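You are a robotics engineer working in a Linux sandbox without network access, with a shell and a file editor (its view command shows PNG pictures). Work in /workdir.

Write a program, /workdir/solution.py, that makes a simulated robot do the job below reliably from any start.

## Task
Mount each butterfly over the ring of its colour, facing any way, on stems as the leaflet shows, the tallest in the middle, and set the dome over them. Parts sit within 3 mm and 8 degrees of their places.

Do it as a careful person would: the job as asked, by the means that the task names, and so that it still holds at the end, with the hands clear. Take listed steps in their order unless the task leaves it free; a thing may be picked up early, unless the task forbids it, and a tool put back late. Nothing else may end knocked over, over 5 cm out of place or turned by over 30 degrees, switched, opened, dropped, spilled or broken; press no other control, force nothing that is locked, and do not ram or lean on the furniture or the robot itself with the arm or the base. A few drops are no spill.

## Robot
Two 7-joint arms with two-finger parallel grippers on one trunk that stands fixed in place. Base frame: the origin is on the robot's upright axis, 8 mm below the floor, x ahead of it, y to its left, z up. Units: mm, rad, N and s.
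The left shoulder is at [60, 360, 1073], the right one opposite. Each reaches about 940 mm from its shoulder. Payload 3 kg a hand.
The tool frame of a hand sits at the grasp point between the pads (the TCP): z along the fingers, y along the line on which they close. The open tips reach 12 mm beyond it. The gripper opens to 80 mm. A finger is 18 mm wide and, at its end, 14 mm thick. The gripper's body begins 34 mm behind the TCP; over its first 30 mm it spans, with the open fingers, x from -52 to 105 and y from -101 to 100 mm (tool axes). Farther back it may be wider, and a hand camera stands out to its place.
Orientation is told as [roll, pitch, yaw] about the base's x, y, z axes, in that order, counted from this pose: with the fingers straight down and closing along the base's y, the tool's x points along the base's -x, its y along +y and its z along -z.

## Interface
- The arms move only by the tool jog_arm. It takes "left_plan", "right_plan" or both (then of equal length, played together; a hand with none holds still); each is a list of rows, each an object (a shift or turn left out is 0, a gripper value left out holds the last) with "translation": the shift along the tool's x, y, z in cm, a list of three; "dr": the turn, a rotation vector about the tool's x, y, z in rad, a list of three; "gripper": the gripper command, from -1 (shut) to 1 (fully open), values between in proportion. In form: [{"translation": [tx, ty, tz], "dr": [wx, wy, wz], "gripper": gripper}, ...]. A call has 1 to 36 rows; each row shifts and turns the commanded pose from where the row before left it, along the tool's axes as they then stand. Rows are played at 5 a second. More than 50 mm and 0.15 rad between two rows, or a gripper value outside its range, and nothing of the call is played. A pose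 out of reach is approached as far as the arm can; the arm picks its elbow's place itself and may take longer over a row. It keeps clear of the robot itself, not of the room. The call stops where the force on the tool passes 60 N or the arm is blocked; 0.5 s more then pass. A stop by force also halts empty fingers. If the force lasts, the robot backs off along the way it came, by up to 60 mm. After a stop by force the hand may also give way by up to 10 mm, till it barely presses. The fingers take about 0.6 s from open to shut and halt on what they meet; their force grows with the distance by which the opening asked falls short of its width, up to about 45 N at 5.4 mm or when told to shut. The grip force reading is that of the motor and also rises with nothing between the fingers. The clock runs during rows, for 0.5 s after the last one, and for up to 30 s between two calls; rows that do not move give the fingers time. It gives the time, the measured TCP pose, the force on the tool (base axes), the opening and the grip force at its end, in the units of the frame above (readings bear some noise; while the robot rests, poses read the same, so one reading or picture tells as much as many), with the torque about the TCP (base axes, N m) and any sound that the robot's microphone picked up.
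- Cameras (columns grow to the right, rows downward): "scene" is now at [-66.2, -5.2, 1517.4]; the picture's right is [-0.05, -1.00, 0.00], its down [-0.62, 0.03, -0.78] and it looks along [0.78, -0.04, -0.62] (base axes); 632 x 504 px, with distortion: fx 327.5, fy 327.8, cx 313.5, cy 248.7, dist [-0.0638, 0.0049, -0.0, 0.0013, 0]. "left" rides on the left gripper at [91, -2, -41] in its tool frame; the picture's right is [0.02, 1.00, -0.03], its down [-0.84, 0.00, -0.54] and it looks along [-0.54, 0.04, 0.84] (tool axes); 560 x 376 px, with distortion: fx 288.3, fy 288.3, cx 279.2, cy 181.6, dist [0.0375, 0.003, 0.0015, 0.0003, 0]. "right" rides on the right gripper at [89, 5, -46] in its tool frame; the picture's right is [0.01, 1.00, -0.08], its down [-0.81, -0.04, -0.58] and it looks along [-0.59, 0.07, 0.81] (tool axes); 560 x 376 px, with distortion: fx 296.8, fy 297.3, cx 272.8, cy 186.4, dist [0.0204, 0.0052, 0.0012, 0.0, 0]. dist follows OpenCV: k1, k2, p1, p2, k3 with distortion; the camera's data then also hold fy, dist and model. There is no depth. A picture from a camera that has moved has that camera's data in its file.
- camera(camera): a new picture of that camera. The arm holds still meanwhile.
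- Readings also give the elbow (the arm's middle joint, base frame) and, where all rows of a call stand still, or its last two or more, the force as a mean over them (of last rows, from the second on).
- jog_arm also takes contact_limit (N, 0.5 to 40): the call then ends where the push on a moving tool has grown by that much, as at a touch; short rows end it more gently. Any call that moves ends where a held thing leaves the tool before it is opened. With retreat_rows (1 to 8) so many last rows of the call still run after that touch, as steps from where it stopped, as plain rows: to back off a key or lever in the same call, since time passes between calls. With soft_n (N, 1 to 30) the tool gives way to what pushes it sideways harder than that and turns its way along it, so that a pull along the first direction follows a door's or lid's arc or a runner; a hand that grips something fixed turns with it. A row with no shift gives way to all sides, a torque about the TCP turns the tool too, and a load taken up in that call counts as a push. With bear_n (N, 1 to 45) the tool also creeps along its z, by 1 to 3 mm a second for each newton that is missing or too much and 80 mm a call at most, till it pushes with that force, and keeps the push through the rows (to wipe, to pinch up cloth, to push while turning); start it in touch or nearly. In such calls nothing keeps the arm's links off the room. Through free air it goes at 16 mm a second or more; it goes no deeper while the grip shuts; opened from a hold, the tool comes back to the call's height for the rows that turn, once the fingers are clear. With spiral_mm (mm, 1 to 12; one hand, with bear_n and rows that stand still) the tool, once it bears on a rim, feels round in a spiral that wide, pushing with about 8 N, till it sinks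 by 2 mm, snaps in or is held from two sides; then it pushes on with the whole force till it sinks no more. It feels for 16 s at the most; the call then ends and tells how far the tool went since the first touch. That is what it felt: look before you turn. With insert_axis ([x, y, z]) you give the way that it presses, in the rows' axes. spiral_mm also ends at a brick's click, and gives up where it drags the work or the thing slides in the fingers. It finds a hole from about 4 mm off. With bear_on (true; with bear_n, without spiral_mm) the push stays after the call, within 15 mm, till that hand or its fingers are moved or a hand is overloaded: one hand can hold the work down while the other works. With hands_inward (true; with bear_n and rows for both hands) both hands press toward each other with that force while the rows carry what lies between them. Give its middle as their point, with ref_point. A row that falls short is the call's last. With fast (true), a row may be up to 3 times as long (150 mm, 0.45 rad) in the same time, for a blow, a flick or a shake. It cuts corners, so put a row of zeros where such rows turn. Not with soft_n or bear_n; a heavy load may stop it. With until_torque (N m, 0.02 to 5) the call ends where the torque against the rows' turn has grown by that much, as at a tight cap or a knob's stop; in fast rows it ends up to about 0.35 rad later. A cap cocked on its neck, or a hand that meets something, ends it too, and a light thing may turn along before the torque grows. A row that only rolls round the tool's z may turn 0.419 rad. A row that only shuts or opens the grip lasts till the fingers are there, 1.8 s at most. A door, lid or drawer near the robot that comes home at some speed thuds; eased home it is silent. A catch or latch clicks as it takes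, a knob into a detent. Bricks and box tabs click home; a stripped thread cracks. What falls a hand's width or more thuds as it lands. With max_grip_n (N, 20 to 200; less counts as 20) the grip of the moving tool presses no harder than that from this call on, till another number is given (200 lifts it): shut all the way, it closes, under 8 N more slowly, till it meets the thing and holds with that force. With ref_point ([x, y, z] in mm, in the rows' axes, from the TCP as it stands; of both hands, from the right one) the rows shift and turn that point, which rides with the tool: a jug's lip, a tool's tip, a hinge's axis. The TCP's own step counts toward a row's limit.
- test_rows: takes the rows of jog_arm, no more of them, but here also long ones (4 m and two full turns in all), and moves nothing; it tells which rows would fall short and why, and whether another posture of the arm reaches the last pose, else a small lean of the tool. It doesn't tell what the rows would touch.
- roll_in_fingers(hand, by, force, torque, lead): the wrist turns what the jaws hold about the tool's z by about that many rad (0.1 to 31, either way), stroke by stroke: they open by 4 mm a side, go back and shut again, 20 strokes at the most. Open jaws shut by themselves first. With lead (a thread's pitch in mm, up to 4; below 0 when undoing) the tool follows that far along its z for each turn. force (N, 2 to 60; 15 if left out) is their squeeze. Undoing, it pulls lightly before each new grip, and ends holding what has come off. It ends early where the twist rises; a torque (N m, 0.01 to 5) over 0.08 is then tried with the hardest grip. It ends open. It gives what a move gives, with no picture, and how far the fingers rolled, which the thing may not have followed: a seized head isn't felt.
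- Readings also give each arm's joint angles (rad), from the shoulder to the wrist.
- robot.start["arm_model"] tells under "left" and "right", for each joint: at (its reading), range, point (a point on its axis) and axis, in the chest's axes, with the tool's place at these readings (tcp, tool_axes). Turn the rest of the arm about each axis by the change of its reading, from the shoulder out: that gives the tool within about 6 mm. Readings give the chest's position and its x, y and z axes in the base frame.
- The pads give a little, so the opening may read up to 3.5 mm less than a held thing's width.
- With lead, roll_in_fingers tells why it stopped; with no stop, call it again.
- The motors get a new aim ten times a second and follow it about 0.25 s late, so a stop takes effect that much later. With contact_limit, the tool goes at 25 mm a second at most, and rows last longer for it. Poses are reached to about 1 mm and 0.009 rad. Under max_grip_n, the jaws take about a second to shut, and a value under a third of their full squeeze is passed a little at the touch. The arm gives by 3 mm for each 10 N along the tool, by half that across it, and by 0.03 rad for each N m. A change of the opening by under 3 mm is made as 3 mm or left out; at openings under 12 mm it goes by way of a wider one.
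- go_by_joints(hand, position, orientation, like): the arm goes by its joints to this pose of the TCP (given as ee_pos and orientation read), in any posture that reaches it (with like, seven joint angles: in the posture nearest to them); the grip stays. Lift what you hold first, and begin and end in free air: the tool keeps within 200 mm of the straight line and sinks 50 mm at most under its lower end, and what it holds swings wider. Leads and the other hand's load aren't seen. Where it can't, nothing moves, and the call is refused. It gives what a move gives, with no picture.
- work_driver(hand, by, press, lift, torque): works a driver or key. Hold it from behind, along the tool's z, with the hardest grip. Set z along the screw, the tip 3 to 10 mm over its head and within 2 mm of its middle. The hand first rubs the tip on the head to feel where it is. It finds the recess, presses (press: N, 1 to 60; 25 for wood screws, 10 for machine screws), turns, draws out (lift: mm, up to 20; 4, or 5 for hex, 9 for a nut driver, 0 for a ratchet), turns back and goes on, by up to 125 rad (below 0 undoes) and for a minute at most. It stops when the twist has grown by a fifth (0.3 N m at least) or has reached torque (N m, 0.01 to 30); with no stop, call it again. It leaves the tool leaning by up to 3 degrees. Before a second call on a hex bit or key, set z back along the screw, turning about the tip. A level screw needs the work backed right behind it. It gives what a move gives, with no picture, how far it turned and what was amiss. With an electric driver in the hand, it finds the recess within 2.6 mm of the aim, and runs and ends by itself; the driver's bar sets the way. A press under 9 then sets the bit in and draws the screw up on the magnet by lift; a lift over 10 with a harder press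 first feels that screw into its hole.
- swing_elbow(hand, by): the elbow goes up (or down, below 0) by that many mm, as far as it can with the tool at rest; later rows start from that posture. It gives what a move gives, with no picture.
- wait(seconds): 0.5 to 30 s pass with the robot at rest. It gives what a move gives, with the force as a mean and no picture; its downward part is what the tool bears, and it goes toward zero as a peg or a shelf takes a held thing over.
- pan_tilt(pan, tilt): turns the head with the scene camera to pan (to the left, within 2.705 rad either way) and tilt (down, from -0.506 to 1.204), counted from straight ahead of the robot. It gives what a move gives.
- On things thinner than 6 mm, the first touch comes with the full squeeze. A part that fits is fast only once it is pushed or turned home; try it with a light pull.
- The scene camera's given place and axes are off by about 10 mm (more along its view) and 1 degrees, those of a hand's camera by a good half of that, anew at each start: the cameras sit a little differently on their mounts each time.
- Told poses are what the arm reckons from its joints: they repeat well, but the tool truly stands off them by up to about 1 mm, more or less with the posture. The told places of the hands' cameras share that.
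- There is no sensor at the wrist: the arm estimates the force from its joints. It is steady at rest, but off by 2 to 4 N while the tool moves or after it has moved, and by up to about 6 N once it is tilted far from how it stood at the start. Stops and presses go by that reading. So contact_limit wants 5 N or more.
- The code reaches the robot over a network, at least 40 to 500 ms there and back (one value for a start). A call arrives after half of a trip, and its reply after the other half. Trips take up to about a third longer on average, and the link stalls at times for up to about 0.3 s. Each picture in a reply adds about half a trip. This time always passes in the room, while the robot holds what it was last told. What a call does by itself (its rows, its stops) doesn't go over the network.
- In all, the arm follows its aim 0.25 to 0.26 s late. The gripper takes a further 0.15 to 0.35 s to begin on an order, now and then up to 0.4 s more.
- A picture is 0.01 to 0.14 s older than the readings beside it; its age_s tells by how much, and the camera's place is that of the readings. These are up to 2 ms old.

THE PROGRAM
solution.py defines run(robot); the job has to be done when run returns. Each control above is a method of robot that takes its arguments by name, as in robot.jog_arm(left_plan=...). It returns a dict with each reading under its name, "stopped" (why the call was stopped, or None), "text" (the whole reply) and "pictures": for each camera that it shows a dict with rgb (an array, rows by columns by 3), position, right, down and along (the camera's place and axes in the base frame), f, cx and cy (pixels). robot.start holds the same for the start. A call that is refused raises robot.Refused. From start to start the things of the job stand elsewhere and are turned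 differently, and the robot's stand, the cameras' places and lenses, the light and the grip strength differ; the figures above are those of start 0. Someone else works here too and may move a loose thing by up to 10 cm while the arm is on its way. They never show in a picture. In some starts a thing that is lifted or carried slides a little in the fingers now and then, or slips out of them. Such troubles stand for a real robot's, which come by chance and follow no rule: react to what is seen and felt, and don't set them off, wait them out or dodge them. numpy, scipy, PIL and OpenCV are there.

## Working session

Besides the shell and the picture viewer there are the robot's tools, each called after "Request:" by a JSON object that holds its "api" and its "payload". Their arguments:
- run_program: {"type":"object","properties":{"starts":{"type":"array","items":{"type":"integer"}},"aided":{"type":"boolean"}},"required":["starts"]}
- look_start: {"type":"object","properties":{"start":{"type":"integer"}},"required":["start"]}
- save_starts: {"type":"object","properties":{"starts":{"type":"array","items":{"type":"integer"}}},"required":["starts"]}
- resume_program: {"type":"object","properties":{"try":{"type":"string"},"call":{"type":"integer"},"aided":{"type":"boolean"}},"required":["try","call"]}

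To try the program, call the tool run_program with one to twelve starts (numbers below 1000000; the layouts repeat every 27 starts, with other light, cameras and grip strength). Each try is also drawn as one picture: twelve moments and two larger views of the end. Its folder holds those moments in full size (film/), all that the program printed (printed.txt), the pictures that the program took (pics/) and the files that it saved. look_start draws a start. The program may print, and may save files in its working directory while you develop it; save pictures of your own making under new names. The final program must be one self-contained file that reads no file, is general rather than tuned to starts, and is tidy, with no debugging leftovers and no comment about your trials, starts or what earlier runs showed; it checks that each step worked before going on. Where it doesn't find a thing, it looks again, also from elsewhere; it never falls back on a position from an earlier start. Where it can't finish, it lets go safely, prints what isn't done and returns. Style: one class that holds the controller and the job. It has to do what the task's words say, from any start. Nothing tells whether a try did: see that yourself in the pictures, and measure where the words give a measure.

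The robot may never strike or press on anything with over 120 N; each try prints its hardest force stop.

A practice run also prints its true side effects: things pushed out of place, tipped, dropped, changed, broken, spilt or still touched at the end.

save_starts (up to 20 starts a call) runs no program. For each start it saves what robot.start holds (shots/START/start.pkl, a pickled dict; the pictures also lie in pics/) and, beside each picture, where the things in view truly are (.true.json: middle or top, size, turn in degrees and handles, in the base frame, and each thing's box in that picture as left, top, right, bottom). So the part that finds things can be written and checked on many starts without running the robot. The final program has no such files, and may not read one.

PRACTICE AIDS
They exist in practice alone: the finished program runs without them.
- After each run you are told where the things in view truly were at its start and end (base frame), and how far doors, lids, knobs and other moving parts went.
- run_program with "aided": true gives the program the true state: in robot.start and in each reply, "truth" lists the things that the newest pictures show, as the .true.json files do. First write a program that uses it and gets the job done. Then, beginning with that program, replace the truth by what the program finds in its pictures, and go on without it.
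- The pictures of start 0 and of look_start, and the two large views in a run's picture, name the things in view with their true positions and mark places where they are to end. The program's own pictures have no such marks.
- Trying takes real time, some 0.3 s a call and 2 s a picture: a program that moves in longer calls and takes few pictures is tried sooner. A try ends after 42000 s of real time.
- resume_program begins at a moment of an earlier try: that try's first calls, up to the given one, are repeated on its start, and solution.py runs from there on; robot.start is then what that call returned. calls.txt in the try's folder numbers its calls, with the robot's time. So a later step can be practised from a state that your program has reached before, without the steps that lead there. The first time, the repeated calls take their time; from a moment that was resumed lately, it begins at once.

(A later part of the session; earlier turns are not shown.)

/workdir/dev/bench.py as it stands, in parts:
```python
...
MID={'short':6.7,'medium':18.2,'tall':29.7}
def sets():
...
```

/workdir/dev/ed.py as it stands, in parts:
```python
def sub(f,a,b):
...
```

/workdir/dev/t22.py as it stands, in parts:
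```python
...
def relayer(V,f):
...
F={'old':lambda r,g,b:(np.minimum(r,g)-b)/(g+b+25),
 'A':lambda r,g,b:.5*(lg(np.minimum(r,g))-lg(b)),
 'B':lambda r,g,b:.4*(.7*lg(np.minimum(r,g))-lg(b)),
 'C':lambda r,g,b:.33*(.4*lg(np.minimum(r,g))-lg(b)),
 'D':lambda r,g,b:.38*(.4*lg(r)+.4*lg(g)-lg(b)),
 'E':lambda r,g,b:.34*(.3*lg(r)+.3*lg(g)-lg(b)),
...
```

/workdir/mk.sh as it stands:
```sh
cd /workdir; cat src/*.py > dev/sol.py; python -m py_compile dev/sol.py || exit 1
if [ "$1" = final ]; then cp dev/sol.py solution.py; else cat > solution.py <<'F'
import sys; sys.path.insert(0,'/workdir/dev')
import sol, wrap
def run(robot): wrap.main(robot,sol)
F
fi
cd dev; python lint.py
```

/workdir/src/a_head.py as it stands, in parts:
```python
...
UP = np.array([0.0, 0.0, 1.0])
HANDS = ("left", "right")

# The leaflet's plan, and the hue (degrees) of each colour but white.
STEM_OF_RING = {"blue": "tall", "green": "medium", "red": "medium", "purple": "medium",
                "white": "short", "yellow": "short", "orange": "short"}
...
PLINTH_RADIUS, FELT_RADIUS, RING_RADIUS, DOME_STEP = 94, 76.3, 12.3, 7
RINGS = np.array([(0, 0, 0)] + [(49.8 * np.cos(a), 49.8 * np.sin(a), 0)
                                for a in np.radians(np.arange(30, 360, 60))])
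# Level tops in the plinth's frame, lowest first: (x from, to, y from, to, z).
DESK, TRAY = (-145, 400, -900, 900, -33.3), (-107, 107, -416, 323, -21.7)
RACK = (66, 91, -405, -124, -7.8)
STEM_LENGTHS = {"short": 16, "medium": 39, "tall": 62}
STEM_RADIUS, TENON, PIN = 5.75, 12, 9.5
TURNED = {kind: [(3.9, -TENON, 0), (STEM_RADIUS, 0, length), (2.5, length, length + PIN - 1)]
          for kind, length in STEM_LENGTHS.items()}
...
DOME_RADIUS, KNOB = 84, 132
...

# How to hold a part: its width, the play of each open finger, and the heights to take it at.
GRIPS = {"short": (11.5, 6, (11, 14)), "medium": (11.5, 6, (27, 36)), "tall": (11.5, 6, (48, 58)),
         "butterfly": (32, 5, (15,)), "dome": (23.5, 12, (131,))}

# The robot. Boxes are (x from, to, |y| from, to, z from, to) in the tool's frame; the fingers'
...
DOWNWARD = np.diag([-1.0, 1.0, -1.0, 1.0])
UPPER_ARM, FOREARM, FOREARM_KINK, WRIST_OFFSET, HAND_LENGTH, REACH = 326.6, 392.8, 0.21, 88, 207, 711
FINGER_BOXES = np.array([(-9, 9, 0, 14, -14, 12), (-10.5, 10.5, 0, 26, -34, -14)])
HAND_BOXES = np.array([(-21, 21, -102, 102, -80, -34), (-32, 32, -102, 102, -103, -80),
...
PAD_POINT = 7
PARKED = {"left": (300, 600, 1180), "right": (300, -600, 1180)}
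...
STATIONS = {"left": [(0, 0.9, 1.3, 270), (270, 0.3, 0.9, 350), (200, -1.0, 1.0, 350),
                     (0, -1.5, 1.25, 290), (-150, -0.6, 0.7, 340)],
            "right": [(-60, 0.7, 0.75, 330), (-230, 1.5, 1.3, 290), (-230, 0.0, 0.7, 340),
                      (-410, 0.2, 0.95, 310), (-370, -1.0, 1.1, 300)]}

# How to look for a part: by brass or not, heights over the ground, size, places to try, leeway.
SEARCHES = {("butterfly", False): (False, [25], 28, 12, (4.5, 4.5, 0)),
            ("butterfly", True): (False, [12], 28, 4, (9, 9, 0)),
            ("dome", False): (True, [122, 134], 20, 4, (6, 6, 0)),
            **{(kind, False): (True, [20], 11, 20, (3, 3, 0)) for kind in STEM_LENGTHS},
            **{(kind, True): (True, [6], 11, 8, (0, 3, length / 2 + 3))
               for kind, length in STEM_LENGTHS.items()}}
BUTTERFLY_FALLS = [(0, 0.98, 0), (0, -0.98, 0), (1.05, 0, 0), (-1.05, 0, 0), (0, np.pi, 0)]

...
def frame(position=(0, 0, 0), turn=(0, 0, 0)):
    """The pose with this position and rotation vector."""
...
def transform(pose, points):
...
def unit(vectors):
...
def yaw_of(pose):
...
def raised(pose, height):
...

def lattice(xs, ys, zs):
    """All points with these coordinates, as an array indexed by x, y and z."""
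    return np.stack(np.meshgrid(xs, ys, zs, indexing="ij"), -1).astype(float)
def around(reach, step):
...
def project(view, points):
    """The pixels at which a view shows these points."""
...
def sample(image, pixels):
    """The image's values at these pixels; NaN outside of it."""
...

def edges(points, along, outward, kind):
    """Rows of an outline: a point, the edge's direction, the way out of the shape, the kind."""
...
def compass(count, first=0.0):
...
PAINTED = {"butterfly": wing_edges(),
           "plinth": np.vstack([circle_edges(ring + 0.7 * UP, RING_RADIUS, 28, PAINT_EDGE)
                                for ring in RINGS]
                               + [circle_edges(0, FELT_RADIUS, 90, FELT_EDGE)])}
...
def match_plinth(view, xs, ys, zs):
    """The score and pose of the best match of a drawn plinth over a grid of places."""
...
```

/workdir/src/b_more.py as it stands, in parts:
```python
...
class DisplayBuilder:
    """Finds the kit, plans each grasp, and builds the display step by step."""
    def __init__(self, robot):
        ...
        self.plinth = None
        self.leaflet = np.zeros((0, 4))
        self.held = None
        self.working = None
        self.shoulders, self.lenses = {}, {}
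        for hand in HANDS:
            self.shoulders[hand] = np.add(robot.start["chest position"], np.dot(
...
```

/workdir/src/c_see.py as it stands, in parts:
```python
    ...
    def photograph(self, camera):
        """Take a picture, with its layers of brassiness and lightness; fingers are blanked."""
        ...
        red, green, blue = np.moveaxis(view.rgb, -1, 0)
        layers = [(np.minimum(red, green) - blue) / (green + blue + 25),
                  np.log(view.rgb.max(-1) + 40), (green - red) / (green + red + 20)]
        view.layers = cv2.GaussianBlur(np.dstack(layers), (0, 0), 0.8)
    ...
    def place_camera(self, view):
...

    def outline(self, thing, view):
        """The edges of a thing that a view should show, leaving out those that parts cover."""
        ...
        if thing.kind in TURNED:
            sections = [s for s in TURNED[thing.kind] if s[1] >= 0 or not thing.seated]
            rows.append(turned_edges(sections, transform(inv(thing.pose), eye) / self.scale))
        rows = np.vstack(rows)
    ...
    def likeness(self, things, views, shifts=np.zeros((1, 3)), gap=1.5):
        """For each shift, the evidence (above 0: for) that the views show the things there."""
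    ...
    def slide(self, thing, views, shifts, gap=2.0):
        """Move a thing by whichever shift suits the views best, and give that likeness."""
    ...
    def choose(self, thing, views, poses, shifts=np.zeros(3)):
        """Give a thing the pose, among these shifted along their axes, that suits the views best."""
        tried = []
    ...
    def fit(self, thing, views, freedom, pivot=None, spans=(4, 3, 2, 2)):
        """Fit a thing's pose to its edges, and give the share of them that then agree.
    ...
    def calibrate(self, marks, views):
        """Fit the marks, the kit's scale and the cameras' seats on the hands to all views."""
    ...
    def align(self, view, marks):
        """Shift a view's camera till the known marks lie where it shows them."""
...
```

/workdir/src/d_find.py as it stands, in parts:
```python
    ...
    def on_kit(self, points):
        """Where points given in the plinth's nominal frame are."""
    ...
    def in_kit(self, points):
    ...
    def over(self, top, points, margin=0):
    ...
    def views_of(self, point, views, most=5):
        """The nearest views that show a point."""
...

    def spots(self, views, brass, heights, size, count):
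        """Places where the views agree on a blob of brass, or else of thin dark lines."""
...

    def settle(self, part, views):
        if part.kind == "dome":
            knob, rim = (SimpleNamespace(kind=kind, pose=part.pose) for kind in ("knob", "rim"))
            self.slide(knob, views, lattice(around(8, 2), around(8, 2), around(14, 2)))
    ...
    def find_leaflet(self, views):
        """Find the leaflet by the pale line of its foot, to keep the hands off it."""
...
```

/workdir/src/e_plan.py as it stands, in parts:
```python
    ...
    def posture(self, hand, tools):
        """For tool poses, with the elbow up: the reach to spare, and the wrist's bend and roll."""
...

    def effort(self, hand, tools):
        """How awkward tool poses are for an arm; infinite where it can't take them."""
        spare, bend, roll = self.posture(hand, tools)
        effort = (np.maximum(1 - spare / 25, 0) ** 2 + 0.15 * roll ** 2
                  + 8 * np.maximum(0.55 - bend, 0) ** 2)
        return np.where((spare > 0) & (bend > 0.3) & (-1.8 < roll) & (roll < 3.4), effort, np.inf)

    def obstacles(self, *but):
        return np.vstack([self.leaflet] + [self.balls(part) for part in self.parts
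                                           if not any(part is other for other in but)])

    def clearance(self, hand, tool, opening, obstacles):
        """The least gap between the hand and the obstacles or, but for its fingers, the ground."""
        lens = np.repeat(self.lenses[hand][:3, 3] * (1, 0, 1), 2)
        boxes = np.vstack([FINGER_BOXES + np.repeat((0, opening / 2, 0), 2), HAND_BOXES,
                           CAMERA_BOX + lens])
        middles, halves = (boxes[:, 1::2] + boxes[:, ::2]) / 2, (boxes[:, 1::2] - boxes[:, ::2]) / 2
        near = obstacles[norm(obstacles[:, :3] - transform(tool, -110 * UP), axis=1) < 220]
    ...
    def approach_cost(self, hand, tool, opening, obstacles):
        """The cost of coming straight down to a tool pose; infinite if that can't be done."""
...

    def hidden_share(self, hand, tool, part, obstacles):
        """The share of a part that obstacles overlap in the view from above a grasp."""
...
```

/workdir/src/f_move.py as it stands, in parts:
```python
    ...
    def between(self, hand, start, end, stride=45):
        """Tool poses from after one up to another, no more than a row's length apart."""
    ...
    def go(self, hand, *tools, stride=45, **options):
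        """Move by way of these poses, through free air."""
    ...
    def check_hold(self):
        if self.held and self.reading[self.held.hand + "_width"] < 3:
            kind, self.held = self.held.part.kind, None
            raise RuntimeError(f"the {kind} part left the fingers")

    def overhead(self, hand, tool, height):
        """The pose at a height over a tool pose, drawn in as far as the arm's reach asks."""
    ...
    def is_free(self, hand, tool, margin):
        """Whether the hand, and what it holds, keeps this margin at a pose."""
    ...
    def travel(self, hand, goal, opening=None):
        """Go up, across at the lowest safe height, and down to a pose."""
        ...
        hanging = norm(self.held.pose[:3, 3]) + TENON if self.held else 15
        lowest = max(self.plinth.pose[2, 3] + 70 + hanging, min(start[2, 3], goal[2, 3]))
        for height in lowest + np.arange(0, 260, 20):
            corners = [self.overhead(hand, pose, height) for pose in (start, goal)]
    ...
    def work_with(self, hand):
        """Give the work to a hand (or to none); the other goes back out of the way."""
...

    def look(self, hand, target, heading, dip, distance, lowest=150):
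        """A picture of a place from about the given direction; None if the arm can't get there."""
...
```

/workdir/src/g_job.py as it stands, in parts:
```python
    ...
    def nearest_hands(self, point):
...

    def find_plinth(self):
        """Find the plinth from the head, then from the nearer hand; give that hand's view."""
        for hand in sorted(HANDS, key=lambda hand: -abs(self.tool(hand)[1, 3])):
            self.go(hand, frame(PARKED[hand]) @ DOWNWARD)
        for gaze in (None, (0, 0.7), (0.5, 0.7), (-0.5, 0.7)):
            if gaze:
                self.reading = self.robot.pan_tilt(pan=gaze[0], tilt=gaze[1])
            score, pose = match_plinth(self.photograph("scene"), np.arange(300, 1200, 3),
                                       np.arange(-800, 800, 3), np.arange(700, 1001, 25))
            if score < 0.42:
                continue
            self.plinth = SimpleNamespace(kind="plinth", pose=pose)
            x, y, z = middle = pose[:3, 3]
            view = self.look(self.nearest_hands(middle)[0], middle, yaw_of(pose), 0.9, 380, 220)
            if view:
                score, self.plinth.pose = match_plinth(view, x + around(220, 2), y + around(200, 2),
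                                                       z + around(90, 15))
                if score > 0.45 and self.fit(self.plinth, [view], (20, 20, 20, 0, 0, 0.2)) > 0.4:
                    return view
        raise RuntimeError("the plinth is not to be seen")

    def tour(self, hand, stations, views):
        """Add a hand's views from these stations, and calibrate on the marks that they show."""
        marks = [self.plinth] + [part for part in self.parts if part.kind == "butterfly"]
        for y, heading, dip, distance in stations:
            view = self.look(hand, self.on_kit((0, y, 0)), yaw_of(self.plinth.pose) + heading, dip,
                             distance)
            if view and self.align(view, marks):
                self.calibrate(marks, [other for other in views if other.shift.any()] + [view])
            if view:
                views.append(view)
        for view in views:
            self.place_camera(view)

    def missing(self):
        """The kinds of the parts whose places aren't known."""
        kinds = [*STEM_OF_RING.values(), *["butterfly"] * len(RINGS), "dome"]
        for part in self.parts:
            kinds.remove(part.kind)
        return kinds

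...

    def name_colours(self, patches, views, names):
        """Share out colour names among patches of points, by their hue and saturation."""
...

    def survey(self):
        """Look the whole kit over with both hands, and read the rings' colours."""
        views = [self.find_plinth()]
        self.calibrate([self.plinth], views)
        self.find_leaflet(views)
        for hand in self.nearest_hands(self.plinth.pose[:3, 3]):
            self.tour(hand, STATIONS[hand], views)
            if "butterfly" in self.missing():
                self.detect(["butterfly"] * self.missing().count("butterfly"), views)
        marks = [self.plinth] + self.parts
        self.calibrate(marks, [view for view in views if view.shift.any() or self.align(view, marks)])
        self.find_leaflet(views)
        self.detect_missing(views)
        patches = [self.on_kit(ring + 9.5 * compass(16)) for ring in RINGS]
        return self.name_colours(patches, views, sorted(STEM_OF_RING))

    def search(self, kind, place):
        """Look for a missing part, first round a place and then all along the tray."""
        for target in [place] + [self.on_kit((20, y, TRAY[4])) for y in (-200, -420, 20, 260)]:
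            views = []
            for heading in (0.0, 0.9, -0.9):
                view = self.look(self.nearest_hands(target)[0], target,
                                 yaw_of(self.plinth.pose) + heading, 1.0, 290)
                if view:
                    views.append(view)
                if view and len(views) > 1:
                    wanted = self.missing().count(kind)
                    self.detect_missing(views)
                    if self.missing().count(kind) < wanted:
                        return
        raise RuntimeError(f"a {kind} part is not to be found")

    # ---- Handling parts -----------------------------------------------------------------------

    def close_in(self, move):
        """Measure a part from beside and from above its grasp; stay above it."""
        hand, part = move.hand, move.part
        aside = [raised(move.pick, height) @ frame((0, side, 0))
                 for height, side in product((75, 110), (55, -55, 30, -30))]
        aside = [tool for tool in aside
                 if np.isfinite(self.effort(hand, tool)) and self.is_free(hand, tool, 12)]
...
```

```bash
cd /workdir/dev && cat > e1.py <<'E'
from ed import sub
import re
sub('a_head.py','''# How to look for a part: by brass or not, heights over the ground, size, places to try, leeway.
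SEARCHES = {("butterfly", False): (False, [25], 28, 12, (4.5, 4.5, 0)),
            ("butterfly", True): (False, [12], 28, 4, (9, 9, 0)),
            ("dome", False): (True, [122, 134], 20, 4, (6, 6, 0)),
            **{(kind, False): (True, [20], 11, 20, (3, 3, 0)) for kind in STEM_LENGTHS},
            **{(kind, True): (True, [6], 11, 8, (0, 3, length / 2 + 3))
               for kind, length in STEM_LENGTHS.items()}}
''','''# How to look for a part, standing or fallen: heights over the ground, spots to try, leeway.
SEARCHES = {("butterfly", False): ([25], 12, (4.5, 4.5, 0)),
            ("butterfly", True): ([12], 4, (9, 9, 0)),
            ("dome", False): ([122, 128, 134], 4, (6, 6, 0)),
            **{(kind, False): ([17, 23], 20, (4.5, 4.5, 0)) for kind in STEM_LENGTHS},
            **{(kind, True): ([6], 10, (0, 3, length / 2 + 3))
               for kind, length in STEM_LENGTHS.items()}}
''')
sub('a_head.py','RACK = (66, 91, -405, -124, -7.8)\n','RACK, PEG_HEIGHT = (66, 91, -405, -124, -7.8), 8\n')
sub('a_head.py','(-107, 107, -416, 323, -21.7)','(-110, 110, -419, 326, -21.7)')
sub('a_head.py','''def lattice(''','''def turned(pose):
    """A pose turned on its spot about the upright, in steps of 10 degrees."""
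    return np.array([frame(pose[:3, 3], yaw * UP) @ frame(-pose[:3, 3]) @ pose
                     for yaw in np.radians(np.arange(0, 360, 10))])


def lattice(''')
sub('a_head.py','''def edges(points''','''def bar_cue(view, layers, points, axis, radius):
    """How plainly a view shows a brass bar with this axis and radius at each point."""
    pixels = project(view, points)
    across = project(view, points + unit(np.cross(points - view.pose[:3, 3], axis))) - pixels
    steps = [sample(layers[..., 0], pixels + side * (radius - 2.75) * across)
             - sample(layers[..., 0], pixels + side * (radius + 2.75) * across) for side in (1, -1)]
    return np.clip(12 * np.minimum(*steps), 0, 1)


def vein_cue(view, layers, points):
    """How plainly a view shows thin dark lines, like a butterfly's, at each point."""
    lines = cv2.morphologyEx(np.nan_to_num(view.layers[..., 1]), cv2.MORPH_BLACKHAT,
                             np.ones((9, 9)))
    return sample(np.clip(2 * lines - 0.2, 0, 1) + 0 * layers[..., 0], project(view, points))


def pooled(views, cues, points):
    """The mean of the views' cues at the points; near views count most."""
    weights = [np.isfinite(cue) * np.minimum(400 / norm(points - view.pose[:3, 3], axis=-1), 1) ** 4
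               for view, cue in zip(views, cues)]
    return np.nansum(np.multiply(weights, cues), axis=0) / (0.5 + np.sum(weights, axis=0))


def edges(points''')
sub('a_head.py','''UPPER_ARM, FOREARM, FOREARM_KINK, WRIST_OFFSET, HAND_LENGTH, REACH = 326.6, 392.8, 0.21, 88, 207, 711
''','''UPPER_ARM, FOREARM, FOREARM_KINK, REACH = 326.6, 392.8, 0.21, 711
WRIST_OFFSET, HAND_LENGTH = 88, 207
''')
sub('b_more.py','''        self.leaflet = np.zeros((0, 4))
''','''        self.leaflet = np.zeros((0, 4))
        self.pegs = np.zeros((0, 3))
        self.steps = []
        self.troubles = 0
''')
sub('c_see.py','''        layers = [(np.minimum(red, green) - blue) / (green + blue + 25),
''','''        layers = [0.43 * np.log(np.sqrt((red + 12) * (green + 12)) / (blue + 12)),
''')
sub('c_see.py','''            sections = [s for s in TURNED[thing.kind] if s[1] >= 0 or not thing.seated]
''','''            foot = transform(thing.pose, -TENON * UP)
            seated = foot[2] < self.ground(foot) - TENON / 2
            sections = [section for section in TURNED[thing.kind] if section[1] >= 0 or not seated]
''')
sub('c_see.py','''        """Give a thing the pose, among these shifted along their axes, that suits the views best."""''','''        """Give a thing whichever pose, shifted along its axes, suits the views best."""''')
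sub('c_see.py','''    def outline(self''','''    def middle(self, thing):
        return self.balls(thing)[:, :3].mean(0)

    def outline(self''')
s=open('/workdir/src/d_find.py').read()
a=s.index('    def spots('); b=s.index('    def settle(')
s=s[:a]+'''    def uncovered(self, view):
        """A view's layers with the known stems and butterflies blanked."""
        layers = view.layers.copy()
        for balls in (self.balls(part) for part in self.parts if part.kind != "dome"):
            depths = np.maximum(transform(inv(view.pose), balls[:, :3])[:, 2], 50)
            for pixel, radius in zip(project(view, balls[:, :3]).astype(int).tolist(),
                                     (balls[:, 3] + 1) * view.focal[0] / depths):
                cv2.circle(layers, pixel, round(radius), (np.nan,) * 3, -1)
        return layers

    def spots(self, kind, fallen, views):
        """The places where the views best agree on something like a part of this kind."""
        heights, count, _ = SEARCHES[kind, fallen]
        pictures = [(view, self.uncovered(view)) for view in views]
        floor = self.on_kit(lattice(np.arange(-150, 260, 2), np.arange(-600, 460, 2), [0])[:, :, 0])
        floor[..., 2] = self.ground(floor) - TENON * (self.over(RACK, floor) & (not fallen))
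        size, found = round(GRIPS[kind][0]), []
        axes = compass(16)[:8] if fallen and kind in TURNED else [UP]
        for grid, axis in product((floor + self.scale * z * UP for z in heights), axes):
            if kind == "butterfly":
                cue = pooled(views, [vein_cue(*picture, grid) for picture in pictures], grid)
                cue = cv2.GaussianBlur(cue, (0, 0), 3.5) - 0.8 * cv2.GaussianBlur(cue, (0, 0), 9)
            else:
                cues = [bar_cue(*picture, grid, axis, size / 2) for picture in pictures]
                cue = cv2.GaussianBlur(pooled(views, cues, grid), (0, 0), 0.8)
            peaks = (cue == maximum_filter(cue, size // 2)) & (cue > 0.01)
            found += zip(cue[peaks], grid[peaks])
        spots = []
        for _, spot in sorted(found, key=lambda peak: -peak[0]):
            if len(spots) < count and all(norm((spot - other)[:2]) > size / 2 for other in spots):
                spots.append(spot)
        return spots

    def guesses(self, kind, fallen, spot):
        """The poses in which a loose part may rest at a spot."""
        grounds = [frame((*spot[:2], z)) for z in set(self.ground(spot + 6 * compass(4)))]
        if kind == "dome":
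            return [frame(spot - KNOB * self.scale * UP)]
        if kind == "butterfly" and fallen:
            return [pose @ frame(turn=fall) @ frame(-18 * self.scale * UP)
                    for pose, fall in product(turned(frame(spot)), BUTTERFLY_FALLS)]
        if kind == "butterfly":
            return [pose for ground, lift in product(grounds, (0, PEG_HEIGHT))
                    for pose in turned(raised(ground, lift))]
        if fallen:
            lying = frame(turn=(0, np.pi / 2, 0)) @ frame(-STEM_LENGTHS[kind] / 2 * UP)
            return [pose @ lying for ground in grounds
                    for pose in turned(raised(ground, STEM_RADIUS))]
        return [raised(ground, self.scale * TENON * (abs(self.in_kit(ground[:3, 3])[2] - RACK[4]) > 2))
                for ground in grounds]

    def is_taken(self, part):
        """Whether a known part of its sort, or for a stem a peg, is where a part would be."""
        rivals = [self.middle(other) for other in self.parts
                  if GRIPS[other.kind][0] == GRIPS[part.kind][0]]
        if part.kind in STEM_LENGTHS:
            rivals.extend(self.on_kit(self.pegs))
        return any(norm((rival - self.middle(part))[:2]) < 10 for rival in rivals)

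    def detect(self, kinds, views, fallen=False):
        """Add to the known parts those missing ones of these kinds that the views show."""
        places = [(kind, spot, self.guesses(kind, fallen, spot))
                  for spot in self.spots(kinds[0], fallen, views) for kind in kinds]
        places += [(job.kind, self.on_kit(job.place), turned(self.goal(job)))
                   for job in self.open_jobs() if job.kind in kinds and not fallen]
        hopefuls = []
        for kind, spot, poses in places:
            part, near = SimpleNamespace(kind=kind, colour=None), self.views_of(spot, views)
            shifts = lattice(*(around(reach, 1.5) for reach in SEARCHES[kind, fallen][2]))
            if len(near) > 1 and (self.choose(part, near[:3], poses, shifts) > -5 or kind == "dome"):
                self.settle(part, near)
                hopefuls.append((part, near))
        while hopefuls:
            scores = [self.likeness([part], near)[0] for part, near in hopefuls]
            part, near = hopefuls.pop(int(np.argmax(scores)))
            # The plinth's yellow and orange rings pass for brass, so more is asked there.
            on_plinth = norm(self.in_kit(self.middle(part))[:2]) < PLINTH_RADIUS
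            if (max(scores) > (45 if on_plinth else 28) and not self.is_taken(part)
                    and part.kind in self.missing() and self.settle(part, near) > 0.4):
                self.parts.append(part)

'''+s[b:]
s=s.replace('''    def settle(self, part, views):
''','''    def settle(self, part, views):
        """Fit a resting part to the views, and give the share of its edges that agree."""
''')
open('/workdir/src/d_find.py','w').write(s)

s=open('/workdir/src/e_plan.py').read()
a=s.index('    def effort('); b=s.index('    def clearance(')
s=s[:a]+'''    def effort(self, hand, tools):
        """How awkward tool poses are for an arm; infinite where it can't take them."""
        spare, bend, roll = self.posture(hand, tools)
        lean = np.arccos(np.clip(-tools[..., 2, 2], -1, 1))
        effort = (np.maximum(1 - spare / 25, 0) ** 2 + 8 * np.maximum(0.55 - bend, 0) ** 2
                  + 0.15 * roll ** 2 + 1.25 * lean ** 2 + 0.25 * lean)
        possible = (spare > 0) & (bend > 0.3) & (-1.8 < roll) & (roll < 3.4) & (lean < 1.2)
        return np.where(possible, effort, np.inf)

    def obstacles(self, *but):
        """Spheres that fill the leaflet, the pegs and all known parts but these."""
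        pegs = [(*self.on_kit(peg + z * UP), radius) for peg in self.pegs
                for z, radius in ((-4, 7), (7, 3))]
        return np.vstack([self.leaflet, *pegs, *(self.balls(part) for part in self.parts
                                                 if not any(part is other for other in but))])

'''+s[b:]
a=s.index('    def hidden_share(')
s=s[:a]+'''    def hidden_share(self, hand, tool, obstacles):
        """The share of what lies between the fingers that others overlap as seen from above it."""
        eye = (raised(tool, 35) @ self.lenses[hand])[:3, 3]
        others = obstacles[len(self.leaflet):]
        points = tool[:3, 3] - np.arange(0, 30, 5)[:, None] * UP
        depth = unit(points - eye) @ (others[:, :3] - eye).T
        miss = ((others[:, :3] - eye) ** 2).sum(1) - depth ** 2
        return (miss < (others[:, 3] + 4) ** 2).any(1).mean()

    def best_tool(self, hand, tools, opening, obstacles, bound, picking):
        """The cheapest of some tool poses, lifted till the finger tips clear the ground.

        Gives its cost, its index and the pose; None if none costs less than the bound.
        """
        tips = lattice((-9, 9), np.outer((1, -1), opening / 2 + np.array([0, 14])).ravel(), [12])
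        efforts, best = self.effort(hand, tools), None
        for index in np.argsort(efforts):
            if efforts[index] >= bound:
                break
            corners = transform(tools[index], tips)
            lift = max((self.ground(corners, 1) + 1 - corners[..., 2]).max(), 0)
            tool = raised(tools[index], lift * picking)
            cost = 0.2 * lift if lift < (6 if picking else 2.5) else np.inf
            if cost < bound:
                cost += self.approach_cost(hand, tool, opening, obstacles)
            if cost < bound and picking:
                cost += self.hidden_share(hand, tool, obstacles)
            if cost < bound:
                bound, best = cost, (cost, index, tool)
        return best

    def plan(self, kind, starts, goals, obstacles):
        """The cheapest way for one hand to take a part at any start and put it at any goal."""
        width, plays, heights = GRIPS[kind]
        upright = starts[0][2, 2] > 0.9
        tilts = sorted(np.radians(around(50 if upright else 150, 5)), key=abs)
        best = SimpleNamespace(cost=np.inf)
        for play, tilt, height, hand in product(plays, tilts, heights, HANDS):
            cost = 1.5 * plays.index(play) + 0.4 * heights.index(height)
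            cost += 0.3 * (hand != self.working)
            opening = self.scale * width + 2 * play
            grip = frame(self.scale * height * UP, (0, tilt, 0)) @ DOWNWARD @ frame(-PAD_POINT * UP)
            bound = best.cost - cost - min(self.effort(hand, goals @ grip).min(), 1e3)
            pick = self.best_tool(hand, starts @ grip, opening, obstacles, bound, True)
            if not pick:
                continue
            start = starts[pick[1]]
            place = self.best_tool(hand, goals @ inv(start) @ pick[2], opening - play, obstacles,
                                   best.cost - cost - pick[0], False)
            if place:
                best = SimpleNamespace(cost=cost + pick[0] + place[0], hand=hand, opening=opening,
                                       start=start, pick=pick[2], goal=goals[place[1]])
        return best

    def free_spots(self, part, reach):
        """Places on the tray with room for a part that reaches so far, the roomiest first."""
        spots = self.on_kit(lattice(around(80, 10), np.arange(-380, 300, 10), [TRAY[4]]))
        spots = spots.reshape(-1, 3)
        balls = np.vstack([self.obstacles(part), (*self.plinth.pose[:3, 3], PLINTH_RADIUS + 8)])
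        room = (cdist(spots[:, :2], balls[:, :2]) - balls[:, 3]).min(1)
        free = []
        for index in np.argsort(-room):
            if room[index] > reach + 6 and all(norm(spots[index] - spot) > 70 for spot in free):
                free.append(spots[index])
        return free

    def rests(self, part, attitude):
        """For each free spot, the poses in which a part can rest there at an attitude."""
        pose = attitude.copy()
        pose[:3, 3] = 0
        balls = self.balls(SimpleNamespace(kind=part.kind, pose=pose))
        middle = balls[:, :3].mean(0) * (1, 1, 0)
        reach = (norm(balls[:, :2] - middle[:2], axis=1) + balls[:, 3]).max()
        foot = -self.scale * TENON * (part.kind in STEM_LENGTHS)
        pose[:3, 3] = -middle - UP * (foot if pose[2, 2] > 0.9 else min(balls[:, 2] - balls[:, 3]))
        return [turned(frame(spot)) @ pose for spot in self.free_spots(part, reach)[:8]]

    def plan_relay(self, part, goals, obstacles):
        """The first half of the cheapest way to a goal by a stop on the tray, at the whole cost."""
        best = SimpleNamespace(cost=np.inf)
        for attitude in [np.eye(4)] + [part.pose] * int(part.pose[2, 2] < 0.9):
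            for poses in self.rests(part, attitude):
                onward = self.plan(part.kind, np.vstack([poses, poses @ HALF_TURN]), goals,
                                   obstacles)
                if onward.cost + RELAY_COST < best.cost:
                    move = self.plan(part.kind, alike(part.kind, part.pose),
                                     alike(part.kind, onward.start), self.obstacles(part))
                    move.cost += onward.cost + RELAY_COST
                    best = min(best, move, key=lambda option: option.cost)
        return best

'''
open('/workdir/src/e_plan.py','w').write(s)
sub('a_head.py','''# How to hold a part: its width, the play of each open finger, and the heights to take it at.
GRIPS = {"short": (11.5, 6, (11, 14)), "medium": (11.5, 6, (27, 36)), "tall": (11.5, 6, (48, 58)),
         "butterfly": (32, 5, (15,)), "dome": (23.5, 12, (131,))}
''','''# How to hold a part: its width, then the plays of each open finger and the heights, best first.
GRIPS = {"short": (11.5, (6, 3), (11, 14)), "medium": (11.5, (6, 3), (27, 36)),
         "tall": (11.5, (6, 3), (48, 58)), "butterfly": (32, (5,), (15,)),
         "dome": (23.5, (12,), (131,))}
RELAY_COST, MOST_TROUBLES, MOST_MOVES = 4, 12, 50
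''')
sub('a_head.py','HANDS = ("left", "right")\n','HALF_TURN = np.diag([-1.0, -1.0, 1.0, 1.0])\nHANDS = ("left", "right")\n')
sub('a_head.py','''def lattice(''','''def alike(kind, pose):
    """The poses of a part that are all one to the fingers."""
    standing_round = kind in TURNED and pose[2, 2] > 0.9
    return pose @ turned(np.eye(4)) if standing_round else np.array([pose, pose @ HALF_TURN])


def lattice(''')
sub('f_move.py','''        lowest = max(self.plinth.pose[2, 3] + 70 + hanging, min(start[2, 3], goal[2, 3]))
''','''        safe = self.plinth.pose[2, 3] + (150 if "dome" in self.missing() else 70) + hanging
        lowest = max(safe, min(start[2, 3], goal[2, 3]))
''')
sub('f_move.py','lowest=150','lowest=160')
E
python e1.py; python - <<'E'
import sys; sys.path.insert(0,'/workdir/dev')
s=open('/workdir/src/g_job.py').read()
a=s.index('    def find_plinth('); b=s.index('    def name_colours('); c=s.index('    def survey(')
s=s[:a]+'''    def find_plinth(self):
        """Find the plinth from the head, then from the nearer hand; give that hand's view."""
        self.work_with(None)
        for hand in sorted(HANDS, key=lambda hand: -abs(self.tool(hand)[1, 3])):
            self.go(hand, frame(PARKED[hand]) @ DOWNWARD)
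        for gaze in (None, (0, 0.7), (0.5, 0.7), (-0.5, 0.7)):
            if gaze:
                self.reading = self.robot.pan_tilt(pan=gaze[0], tilt=gaze[1])
            score, pose = match_plinth(self.photograph("scene"), np.arange(300, 1200, 3),
                                       np.arange(-800, 800, 3), np.arange(700, 1001, 25))
            if score < 0.42:
                continue
            plinth = SimpleNamespace(kind="plinth", pose=pose)
            if not self.parts:
                self.plinth = plinth
            x, y, z = middle = pose[:3, 3]
            view = self.look(self.nearest_hands(middle)[0], middle, yaw_of(pose), 0.9, 380, 220)
            if view:
                score, pose = match_plinth(view, x + around(220, 2), y + around(200, 2),
                                           z + around(90, 15))
            if view and score > 0.45:
                plinth.pose = pose
                if self.fit(plinth, [view], (20, 20, 20, 0, 0, 0.2)) > 0.4:
                    self.move_kit(plinth.pose)
                    return view
        raise RuntimeError("the plinth is not to be seen")

    def move_kit(self, pose):
        """Note a new pose of the plinth; what stands on the tray goes along."""
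        for part in self.parts:
            if self.over(TRAY, part.pose[:3, 3]):
                part.pose = pose @ inv(self.plinth.pose) @ part.pose
        self.plinth.pose = pose

    def marks(self):
        """The things whose painted edges the cameras are calibrated on."""
        return [self.plinth] + [part for part in self.parts
                                if part.kind == "butterfly" and part.pose[2, 2] > 0.9]

    def tour(self, hand, views):
        """Add a hand's views from its stations, and calibrate on the marks that they show."""
        for y, heading, dip, distance in STATIONS[hand]:
            view = self.look(hand, self.on_kit((0, y, 0)), self.heading() + heading, dip, distance)
            if view and self.align(view, self.marks()):
                self.calibrate(self.marks(), [old for old in views if old.shift.any()] + [view])
            if view:
                views.append(view)
        for view in views:
            self.place_camera(view)

    def heading(self):
        """The way across the tray; each trouble varies it, so that no search is a repeat."""
        return yaw_of(self.plinth.pose) + 0.4 * np.sin(2 * self.troubles)

    def missing(self):
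        """The kinds of the parts whose places aren't known."""
        kinds = [*STEM_OF_RING.values(), *["butterfly"] * len(RINGS), "dome"]
        for part in self.parts:
            kinds.remove(part.kind)
        return kinds

    def forget(self, part):
        self.parts = [other for other in self.parts if other is not part]

    def review(self, views):
        """Forget the parts that the views should show but don't, and find the missing ones."""
        shifts = lattice(around(2, 1), around(2, 1), [0]).reshape(-1, 3)
        for part in self.parts:
            near = self.views_of(self.middle(part), views, 3)
            if len(near) > 1 and self.likeness([part], near, shifts).max() < -15:
                self.forget(part)
        for fallen, family in product((False, True), (["butterfly"], ["dome"], STEM_LENGTHS)):
            kinds = [kind for kind in family if kind in self.missing()]
            if kinds and len(views) > 1 and (kinds[0], fallen) in SEARCHES:
                self.detect(kinds, views, fallen)
        self.name_butterflies(views)

    def name_butterflies(self, views):
        unnamed = [part for part in self.parts if part.kind == "butterfly" and not part.colour]
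        if unnamed:
            names = sorted(set(STEM_OF_RING) - {part.colour for part in self.parts})
            fields = PAINTED["butterfly"][:, :3] - 2 * PAINTED["butterfly"][:, 6:9]
            patches = [transform(part.pose, self.scale * fields) for part in unnamed]
            for part, name in zip(unnamed, self.name_colours(patches, views, names)):
                part.colour = name

'''+s[b:c]+'''    def survey(self):
        """Look the whole kit over with both hands; the first time, also read the rings' colours."""
        views = [self.find_plinth()]
        self.calibrate([self.plinth], views)
        self.find_leaflet(views)
        for hand in self.nearest_hands(self.plinth.pose[:3, 3]):
            self.tour(hand, views)
            if "butterfly" in self.missing():
                self.detect(["butterfly"], views)
        self.calibrate(self.marks(), [view for view in views
                                      if view.shift.any() or self.align(view, self.marks())])
        self.find_leaflet(views)
        if not self.steps:
            self.pegs = self.in_kit([mark.pose[:3, 3] for mark in self.marks()])[1:]
        self.review(views)
        if not self.steps:
            patches = [self.on_kit(ring + 9.5 * compass(16)) for ring in RINGS]
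            self.steps = self.list_steps(self.name_colours(patches, views, sorted(STEM_OF_RING)))

    def inspect(self, place):
        """Review what is round a place, from two sides and, if a part is missing, from more."""
        target, views = np.append(place[:2], self.ground(place)), []
        for heading, dip in ((0.7, 1.0), (-0.7, 1.0), (0.0, 0.7), (1.5, 1.3)):
            view = self.look(self.nearest_hands(target)[0], target, self.heading() + heading, dip,
                             290)
            views += [view] if view else []
            if len(views) == 2 and not self.missing():
                break
        self.review(views)

    # ---- Handling parts -----------------------------------------------------------------------

    def close_in(self, part, move):
        """Measure a part from beside and from above its grasp, and give the pose to take it at."""
        hand, grasp = move.hand, inv(part.pose) @ move.pick
        aside = [raised(move.pick, height) @ frame((0, side, 0))
                 for height, side in product((75, 110), (55, -55, 30, -30))]
        aside = [tool for tool in aside
                 if np.isfinite(self.effort(hand, tool)) and self.is_free(hand, tool, 12)]
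        self.work_with(hand)
        self.travel(hand, (aside + [raised(move.pick, 75)])[0], opening=move.opening)
        views = [self.photograph(hand)]
        if self.slide(part, views, lattice(around(6, 1), around(6, 1), [0])) > -5:
            hover = raised(part.pose @ grasp, 35)
            self.go(hand, self.overhead(hand, hover, self.tool(hand)[2, 3]), hover, rest=1)
            views.append(self.photograph(hand))
            if self.settle(part, views) > 0.35 and self.likeness([part], views[1:])[0] > -5:
                return part.pose @ grasp
        self.forget(part)
        raise RuntimeError(f"the {part.kind} part isn't where it was seen")

    def take(self, part, move):
        """Grasp a part, and note how it sits in the fingers."""
        hand, pick = move.hand, self.close_in(part, move)
        self.play(hand, self.between(hand, self.tool(hand), pick, 5), contact_limit=10)
        miss = inv(self.tool(hand)) @ pick
        if norm(miss[:3, 3]) > 5:
            raise RuntimeError(f"the fingers can't get down to the {part.kind} part")
        self.play(hand, [], opening=0, rest=1, max_grip_n=45 if part.kind == "dome" else 25)
        if abs(self.reading[hand + "_width"] + 1 - self.scale * GRIPS[part.kind][0]) > 3:
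            self.play(hand, [], opening=move.opening, rest=1)
            self.forget(part)
            raise RuntimeError(f"the fingers didn't close on the {part.kind} part")
        # The jaws centre and square the part, so only a miss within the pads' plane remains.
        miss = inv(self.tool(hand)) @ pick
        miss = frame(miss[:3, 3] * (1, 0, 1), (0, np.arctan2(miss[0, 2], miss[2, 2]), 0))
        self.held = SimpleNamespace(hand=hand, part=part, pose=miss @ inv(pick) @ part.pose)

    def carried(self):
        return self.tool(self.held.hand) @ self.held.pose

    def measure_held(self, view):
        """See how the part now sits in the fingers."""
        part, tool = self.held.part, self.tool(self.held.hand)
        part.pose = self.carried()
        pads = tool @ frame(PAD_POINT * UP)
        shifts = np.arange(0, -20, -0.5)[:, None] * UP
        scores = self.likeness([part], [view], shifts)
        if scores.max() > scores[0] + 6:
            part.pose = frame(shifts[scores.argmax()]) @ part.pose
        swing = 0.05 if part.kind == "dome" else 0.004
        self.fit(part, [view], (0.2, 0.7, 0.2, 0.005, swing, 0), pads)
        self.held.pose = inv(tool) @ part.pose

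    def measure_plinth(self, view):
        """See where the plinth now is."""
        plinth = SimpleNamespace(**vars(self.plinth))
        self.slide(plinth, [view], lattice(around(5, 1), around(5, 1), [0]))
        if self.fit(plinth, [view], (3, 3, 1.5, 0, 0, 0.004)) < 0.6:
            raise RuntimeError("the plinth isn't where it was seen")
        self.move_kit(plinth.pose)

    def bring(self, goal, height):
        """The tool pose that has the held part level with a goal, and so far above it."""
        part = self.carried()
        pose = frame(goal[:3, 3] + height * UP, np.cross(part[:3, 2], goal[:3, 2]))
        return pose @ frame(-part[:3, 3]) @ self.tool(self.held.hand)

    def lower(self, goal, height):
        """Ease the held part down from a height onto a goal; tell whether it got there."""
        hand = self.held.hand
        self.go(hand, self.bring(goal, height), stride=15)
        tool, way = self.tool(hand), goal[:3, 3] - self.carried()[:3, 3]
        above, end = frame(way * (1, 1, 0)) @ tool, frame(way - 1.5 * UP) @ tool
        self.play(hand, [above] + self.between(hand, above, end, 2.2), contact_limit=7)
        self.check_hold()
        return self.carried()[2, 3] - goal[2, 3] < 4

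    def release(self):
        hand, part = self.held.hand, self.held.part
        part.pose, self.held = self.carried(), None
        width, plays, _ = GRIPS[part.kind]
        self.play(hand, [], opening=self.scale * width + plays[0], rest=1)
        self.go(hand, raised(self.tool(hand), 45), stride=15, rest=1)

    def carry(self, goal, height):
        """Carry the held part to a height over a goal, or over a pose that is one with it."""
        hand, part = self.held.hand, self.held.part
        self.travel(hand, raised(goal @ inv(self.held.pose), height))

    def set_down(self, goal):
        """Put the held part down on the tray."""
        self.carry(goal, 50)
        if not self.lower(goal, 12):
            raise RuntimeError(f"the {self.held.part.kind} part doesn't get down to the tray")
        part = self.held.part
        self.release()
        part.pose[:3, :3] = goal[:3, :3]

    def seat(self, job):
        """Look at the held part and its seat, and put it home, feeling round if it is blocked."""
        hand = self.held.hand
        for offsets in ([np.zeros(3)], [np.zeros(3), *(1.7 * compass(6))], 3.4 * compass(10)):
            for height in (112, 22) if job.kind == "dome" else (62,):
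                self.go(hand, self.bring(self.goal(job), height), stride=15, rest=1)
                view = self.photograph(hand)
                self.measure_held(view)
                self.measure_plinth(view)
                if job.kind == "dome":
                    self.go(hand, self.bring(self.goal(job), height))
            if any(self.lower(frame(offset) @ self.goal(job), 17) for offset in offsets):
                return
        raise RuntimeError(f"the {job.name} doesn't go home")

    def mount(self, goal, job):
        """Carry the held part to its seat, put it home, and see that it sits there."""
        hand, part = self.held.hand, self.held.part
        self.carry(goal, 112 if part.kind == "dome" else 62)
        self.seat(job)
        self.release()
        view = self.photograph(hand)
        self.measure_plinth(view)
        part.pose = frame(self.on_kit(job.place), yaw_of(part.pose) * UP)
        score = self.slide(part, [view], lattice(around(1, 1), around(1, 1), np.arange(-2, 13)))
        if score < 0 or not self.fills(part, job):
            self.forget(part)
            raise RuntimeError(f"the {job.name} isn't seen in its place")
        part.pose[:3, 3] = self.on_kit(job.place)

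    # ---- The job ------------------------------------------------------------------------------

    def goal(self, job):
        return frame(self.on_kit(job.place))

    def fills(self, part, job):
        return ((part.kind, part.colour) == (job.kind, job.colour) and part.pose[2, 2] > 0.99
                and norm(part.pose[:3, 3] - self.on_kit(job.place)) < 5)

    def open_jobs(self):
        return [job for step in self.steps for job in step
                if not any(self.fills(part, job) for part in self.parts)]

    def is_walled_in(self, job, earlier):
        """Whether no hand can safely get at a job's place once the earlier jobs are done."""
        walls = [self.balls(SimpleNamespace(kind=other.kind, pose=self.goal(other)))
                 for other in earlier]
        poses = turned(self.goal(job))
        return self.plan(job.kind, poses, poses, np.vstack([self.obstacles(), *walls])).cost > 7

    def list_steps(self, colours):
        """The leaflet's steps, each a list of jobs: far rings first, low butterflies first."""
        stems, butterflies = ({kind: [] for kind in STEM_LENGTHS} for _ in range(2))
        for ring, colour in sorted(zip(RINGS, colours), key=lambda pair: -pair[0][0]):
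            kind = STEM_OF_RING[colour]
            stems[kind].append(SimpleNamespace(kind=kind, colour=None, place=ring,
                                               name=f"{kind} stem of the {colour} ring"))
            butterflies[kind].append(SimpleNamespace(kind="butterfly", colour=colour,
                                                     place=ring + STEM_LENGTHS[kind] * UP,
                                                     name=f"{colour} butterfly"))
        dome = SimpleNamespace(kind="dome", colour=None, place=-DOME_STEP * UP, name="dome")
        long_stems, early, late = stems["medium"] + stems["tall"], [], []
        for job in stems["short"]:
            (early if self.is_walled_in(job, long_stems) else late).append(job)
        return [early, long_stems, late, *butterflies.values(), [dome]]

    def next_move(self, jobs):
        """The best move toward one of these jobs, with its part; a relay's job is None."""
        best = SimpleNamespace(cost=np.inf)
        loose = [part for part in self.parts
                 if not any(self.fills(part, job) for step in self.steps for job in step)]
        for relay, job in product((False, True), jobs):
            if best.cost < (RELAY_COST + 3 if relay else 3):
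                break
            goals = turned(self.goal(job))
            seats = [part for part in self.parts if job.kind == "butterfly"
                     and norm(part.pose[:2, 3] - goals[0][:2, 3]) < 5]
            for part in (part for part in loose if (part.kind, part.colour) == (job.kind, job.colour)):
                obstacles = self.obstacles(part, *seats)
                move = (self.plan_relay(part, goals, obstacles) if relay else
                        self.plan(part.kind, alike(part.kind, part.pose), goals, obstacles))
                move.part, move.job = part, None if relay else job
                best = min(best, move, key=lambda option: option.cost)
        if np.isinf(best.cost):
            why = "isn't found" if jobs[0].kind in self.missing() else "can't be reached"
            raise RuntimeError(f"the {jobs[0].name} {why}")
        return best

    def advance(self):
        """Make one move in the first unfinished step."""
        names = [job.name for job in self.open_jobs()]
        step = next(step for step in self.steps if any(job.name in names for job in step))
        if names == ["dome"]:
            self.inspect(self.plinth.pose[:3, 3])
            if len(self.open_jobs()) != 1:
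                return
        move = self.next_move([job for job in step if job.name in names])
        goal = move.goal @ inv(move.start) @ move.part.pose
        self.take(move.part, move)
        if move.job:
            self.mount(goal, move.job)
        else:
            self.set_down(goal)

    def let_go(self):
        """Stand the held part on a free spot of the tray."""
        hand, part = self.held.hand, self.held.part
        for poses in self.rests(part, np.eye(4)):
            place = self.best_tool(hand, poses @ inv(self.held.pose),
                                   self.reading[hand + "_width"] + 8, self.obstacles(part), 5, False)
            if place:
                self.set_down(poses[place[1]])
                return

    def recover(self):
        """After a trouble, free the hand and look again: close by, and all over if need be."""
        place = self.tool(self.working)[:3, 3] if self.working else None
        if self.held:
            self.let_go()
        elif self.steps and place is not None:
            self.inspect(place)
            if not self.missing():
                return
        self.survey()

    def run(self):
        """Build the display, and print what isn't done."""
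        unsure = True
        for _ in range(MOST_MOVES):
            try:
                if unsure:
                    self.recover()
                    unsure = False
                if not self.open_jobs():
                    break
                self.advance()
            except (RuntimeError, self.robot.Refused) as trouble:
                print(f"Trouble: {trouble}")
                self.troubles += 1
                unsure = True
                if self.troubles > MOST_TROUBLES:
                    break
        self.work_with(None)
        print("Not done:", [job.name for job in self.open_jobs()])


def run(robot):
    DisplayBuilder(robot).run()
'''
open('/workdir/src/g_job.py','w').write(s)
from ed import sub
sub('f_move.py','''            kind, self.held = self.held.part.kind, None
            raise RuntimeError(f"the {kind} part left the fingers")''','''            part, self.held = self.held.part, None
            self.forget(part)
            raise RuntimeError(f"the {part.kind} part left the fingers")''')
E
sh ../mk.sh
cat > t24.py <<'E'
from t22 import *
sel=sys.argv[1:]
for i,(name,B,V,T) in enumerate(sets()):
    if name not in sel and str(i%2) not in sel: continue
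    relayer(V,F['H']); old=[p for p in B.parts if p.kind=='dome']; B.parts=[]; B.pegs=np.zeros((0,3)); t0=time.time()
    B.detect(['butterfly'],V); B.pegs=B.in_kit([m.pose[:3,3] for m in B.marks()])[1:]; t1=time.time()
    B.review(V); o=''
    for p in B.parts:
        C=[t for t in T if p.kind in t['name'] and 'plinth' not in t['name']]; c=transform(p.pose,{**MID,'dome':72,'butterfly':11.7}[p.kind]*B.scale*UP)-2*UP
        d=min([norm(t['centre']-c) for t in C]+[999])
        if d>4.5 or p.pose[2,2]<.9: o+=f" {p.kind} {d:.0f} {B.in_kit(c).round()} {p.pose[:3,2]@B.plinth.pose[:3,:3]} {B.likeness([p],B.views_of(c,V))}"
    print(name,B.missing(),round(t1-t0),round(time.time()-t1),o,flush=True)
    pickle.dump((B.mounts,B.scale,B.plinth,B.parts,B.pegs,V),open(f'/tmp/w{name}.pkl','wb'))
E
python t24.py 0 > /tmp/o1 2>&1 & python t24.py 1 > /tmp/o2 2>&1; wait; tail -n 12 /tmp/o1 /tmp/o2
```

```text
1322 lines; long: [616, 637, 1251, 1283]
==> /tmp/o1 <==
11_0 [] 1 5 
11_3 [] 1 5 
11_8 [] 1 6 
11_15 [] 1 8  short 2 [  77. -445.  -33.] [ 0.1 -1.   0.1] [56.5]
11_22 [] 1 3 
14_3 [] 1 4 
14_8 [] 1 4 

==> /tmp/o2 <==
11_1 [] 1 5 
11_7 [] 1 5 
11_11 [] 1 5 
11_20 [] 1 7 
11_23 [] 1 8  short 2 [ 161. -251.  -32.] [-1.  -0.1 -0. ] [127.1]
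14_7 [] 1 4 
```

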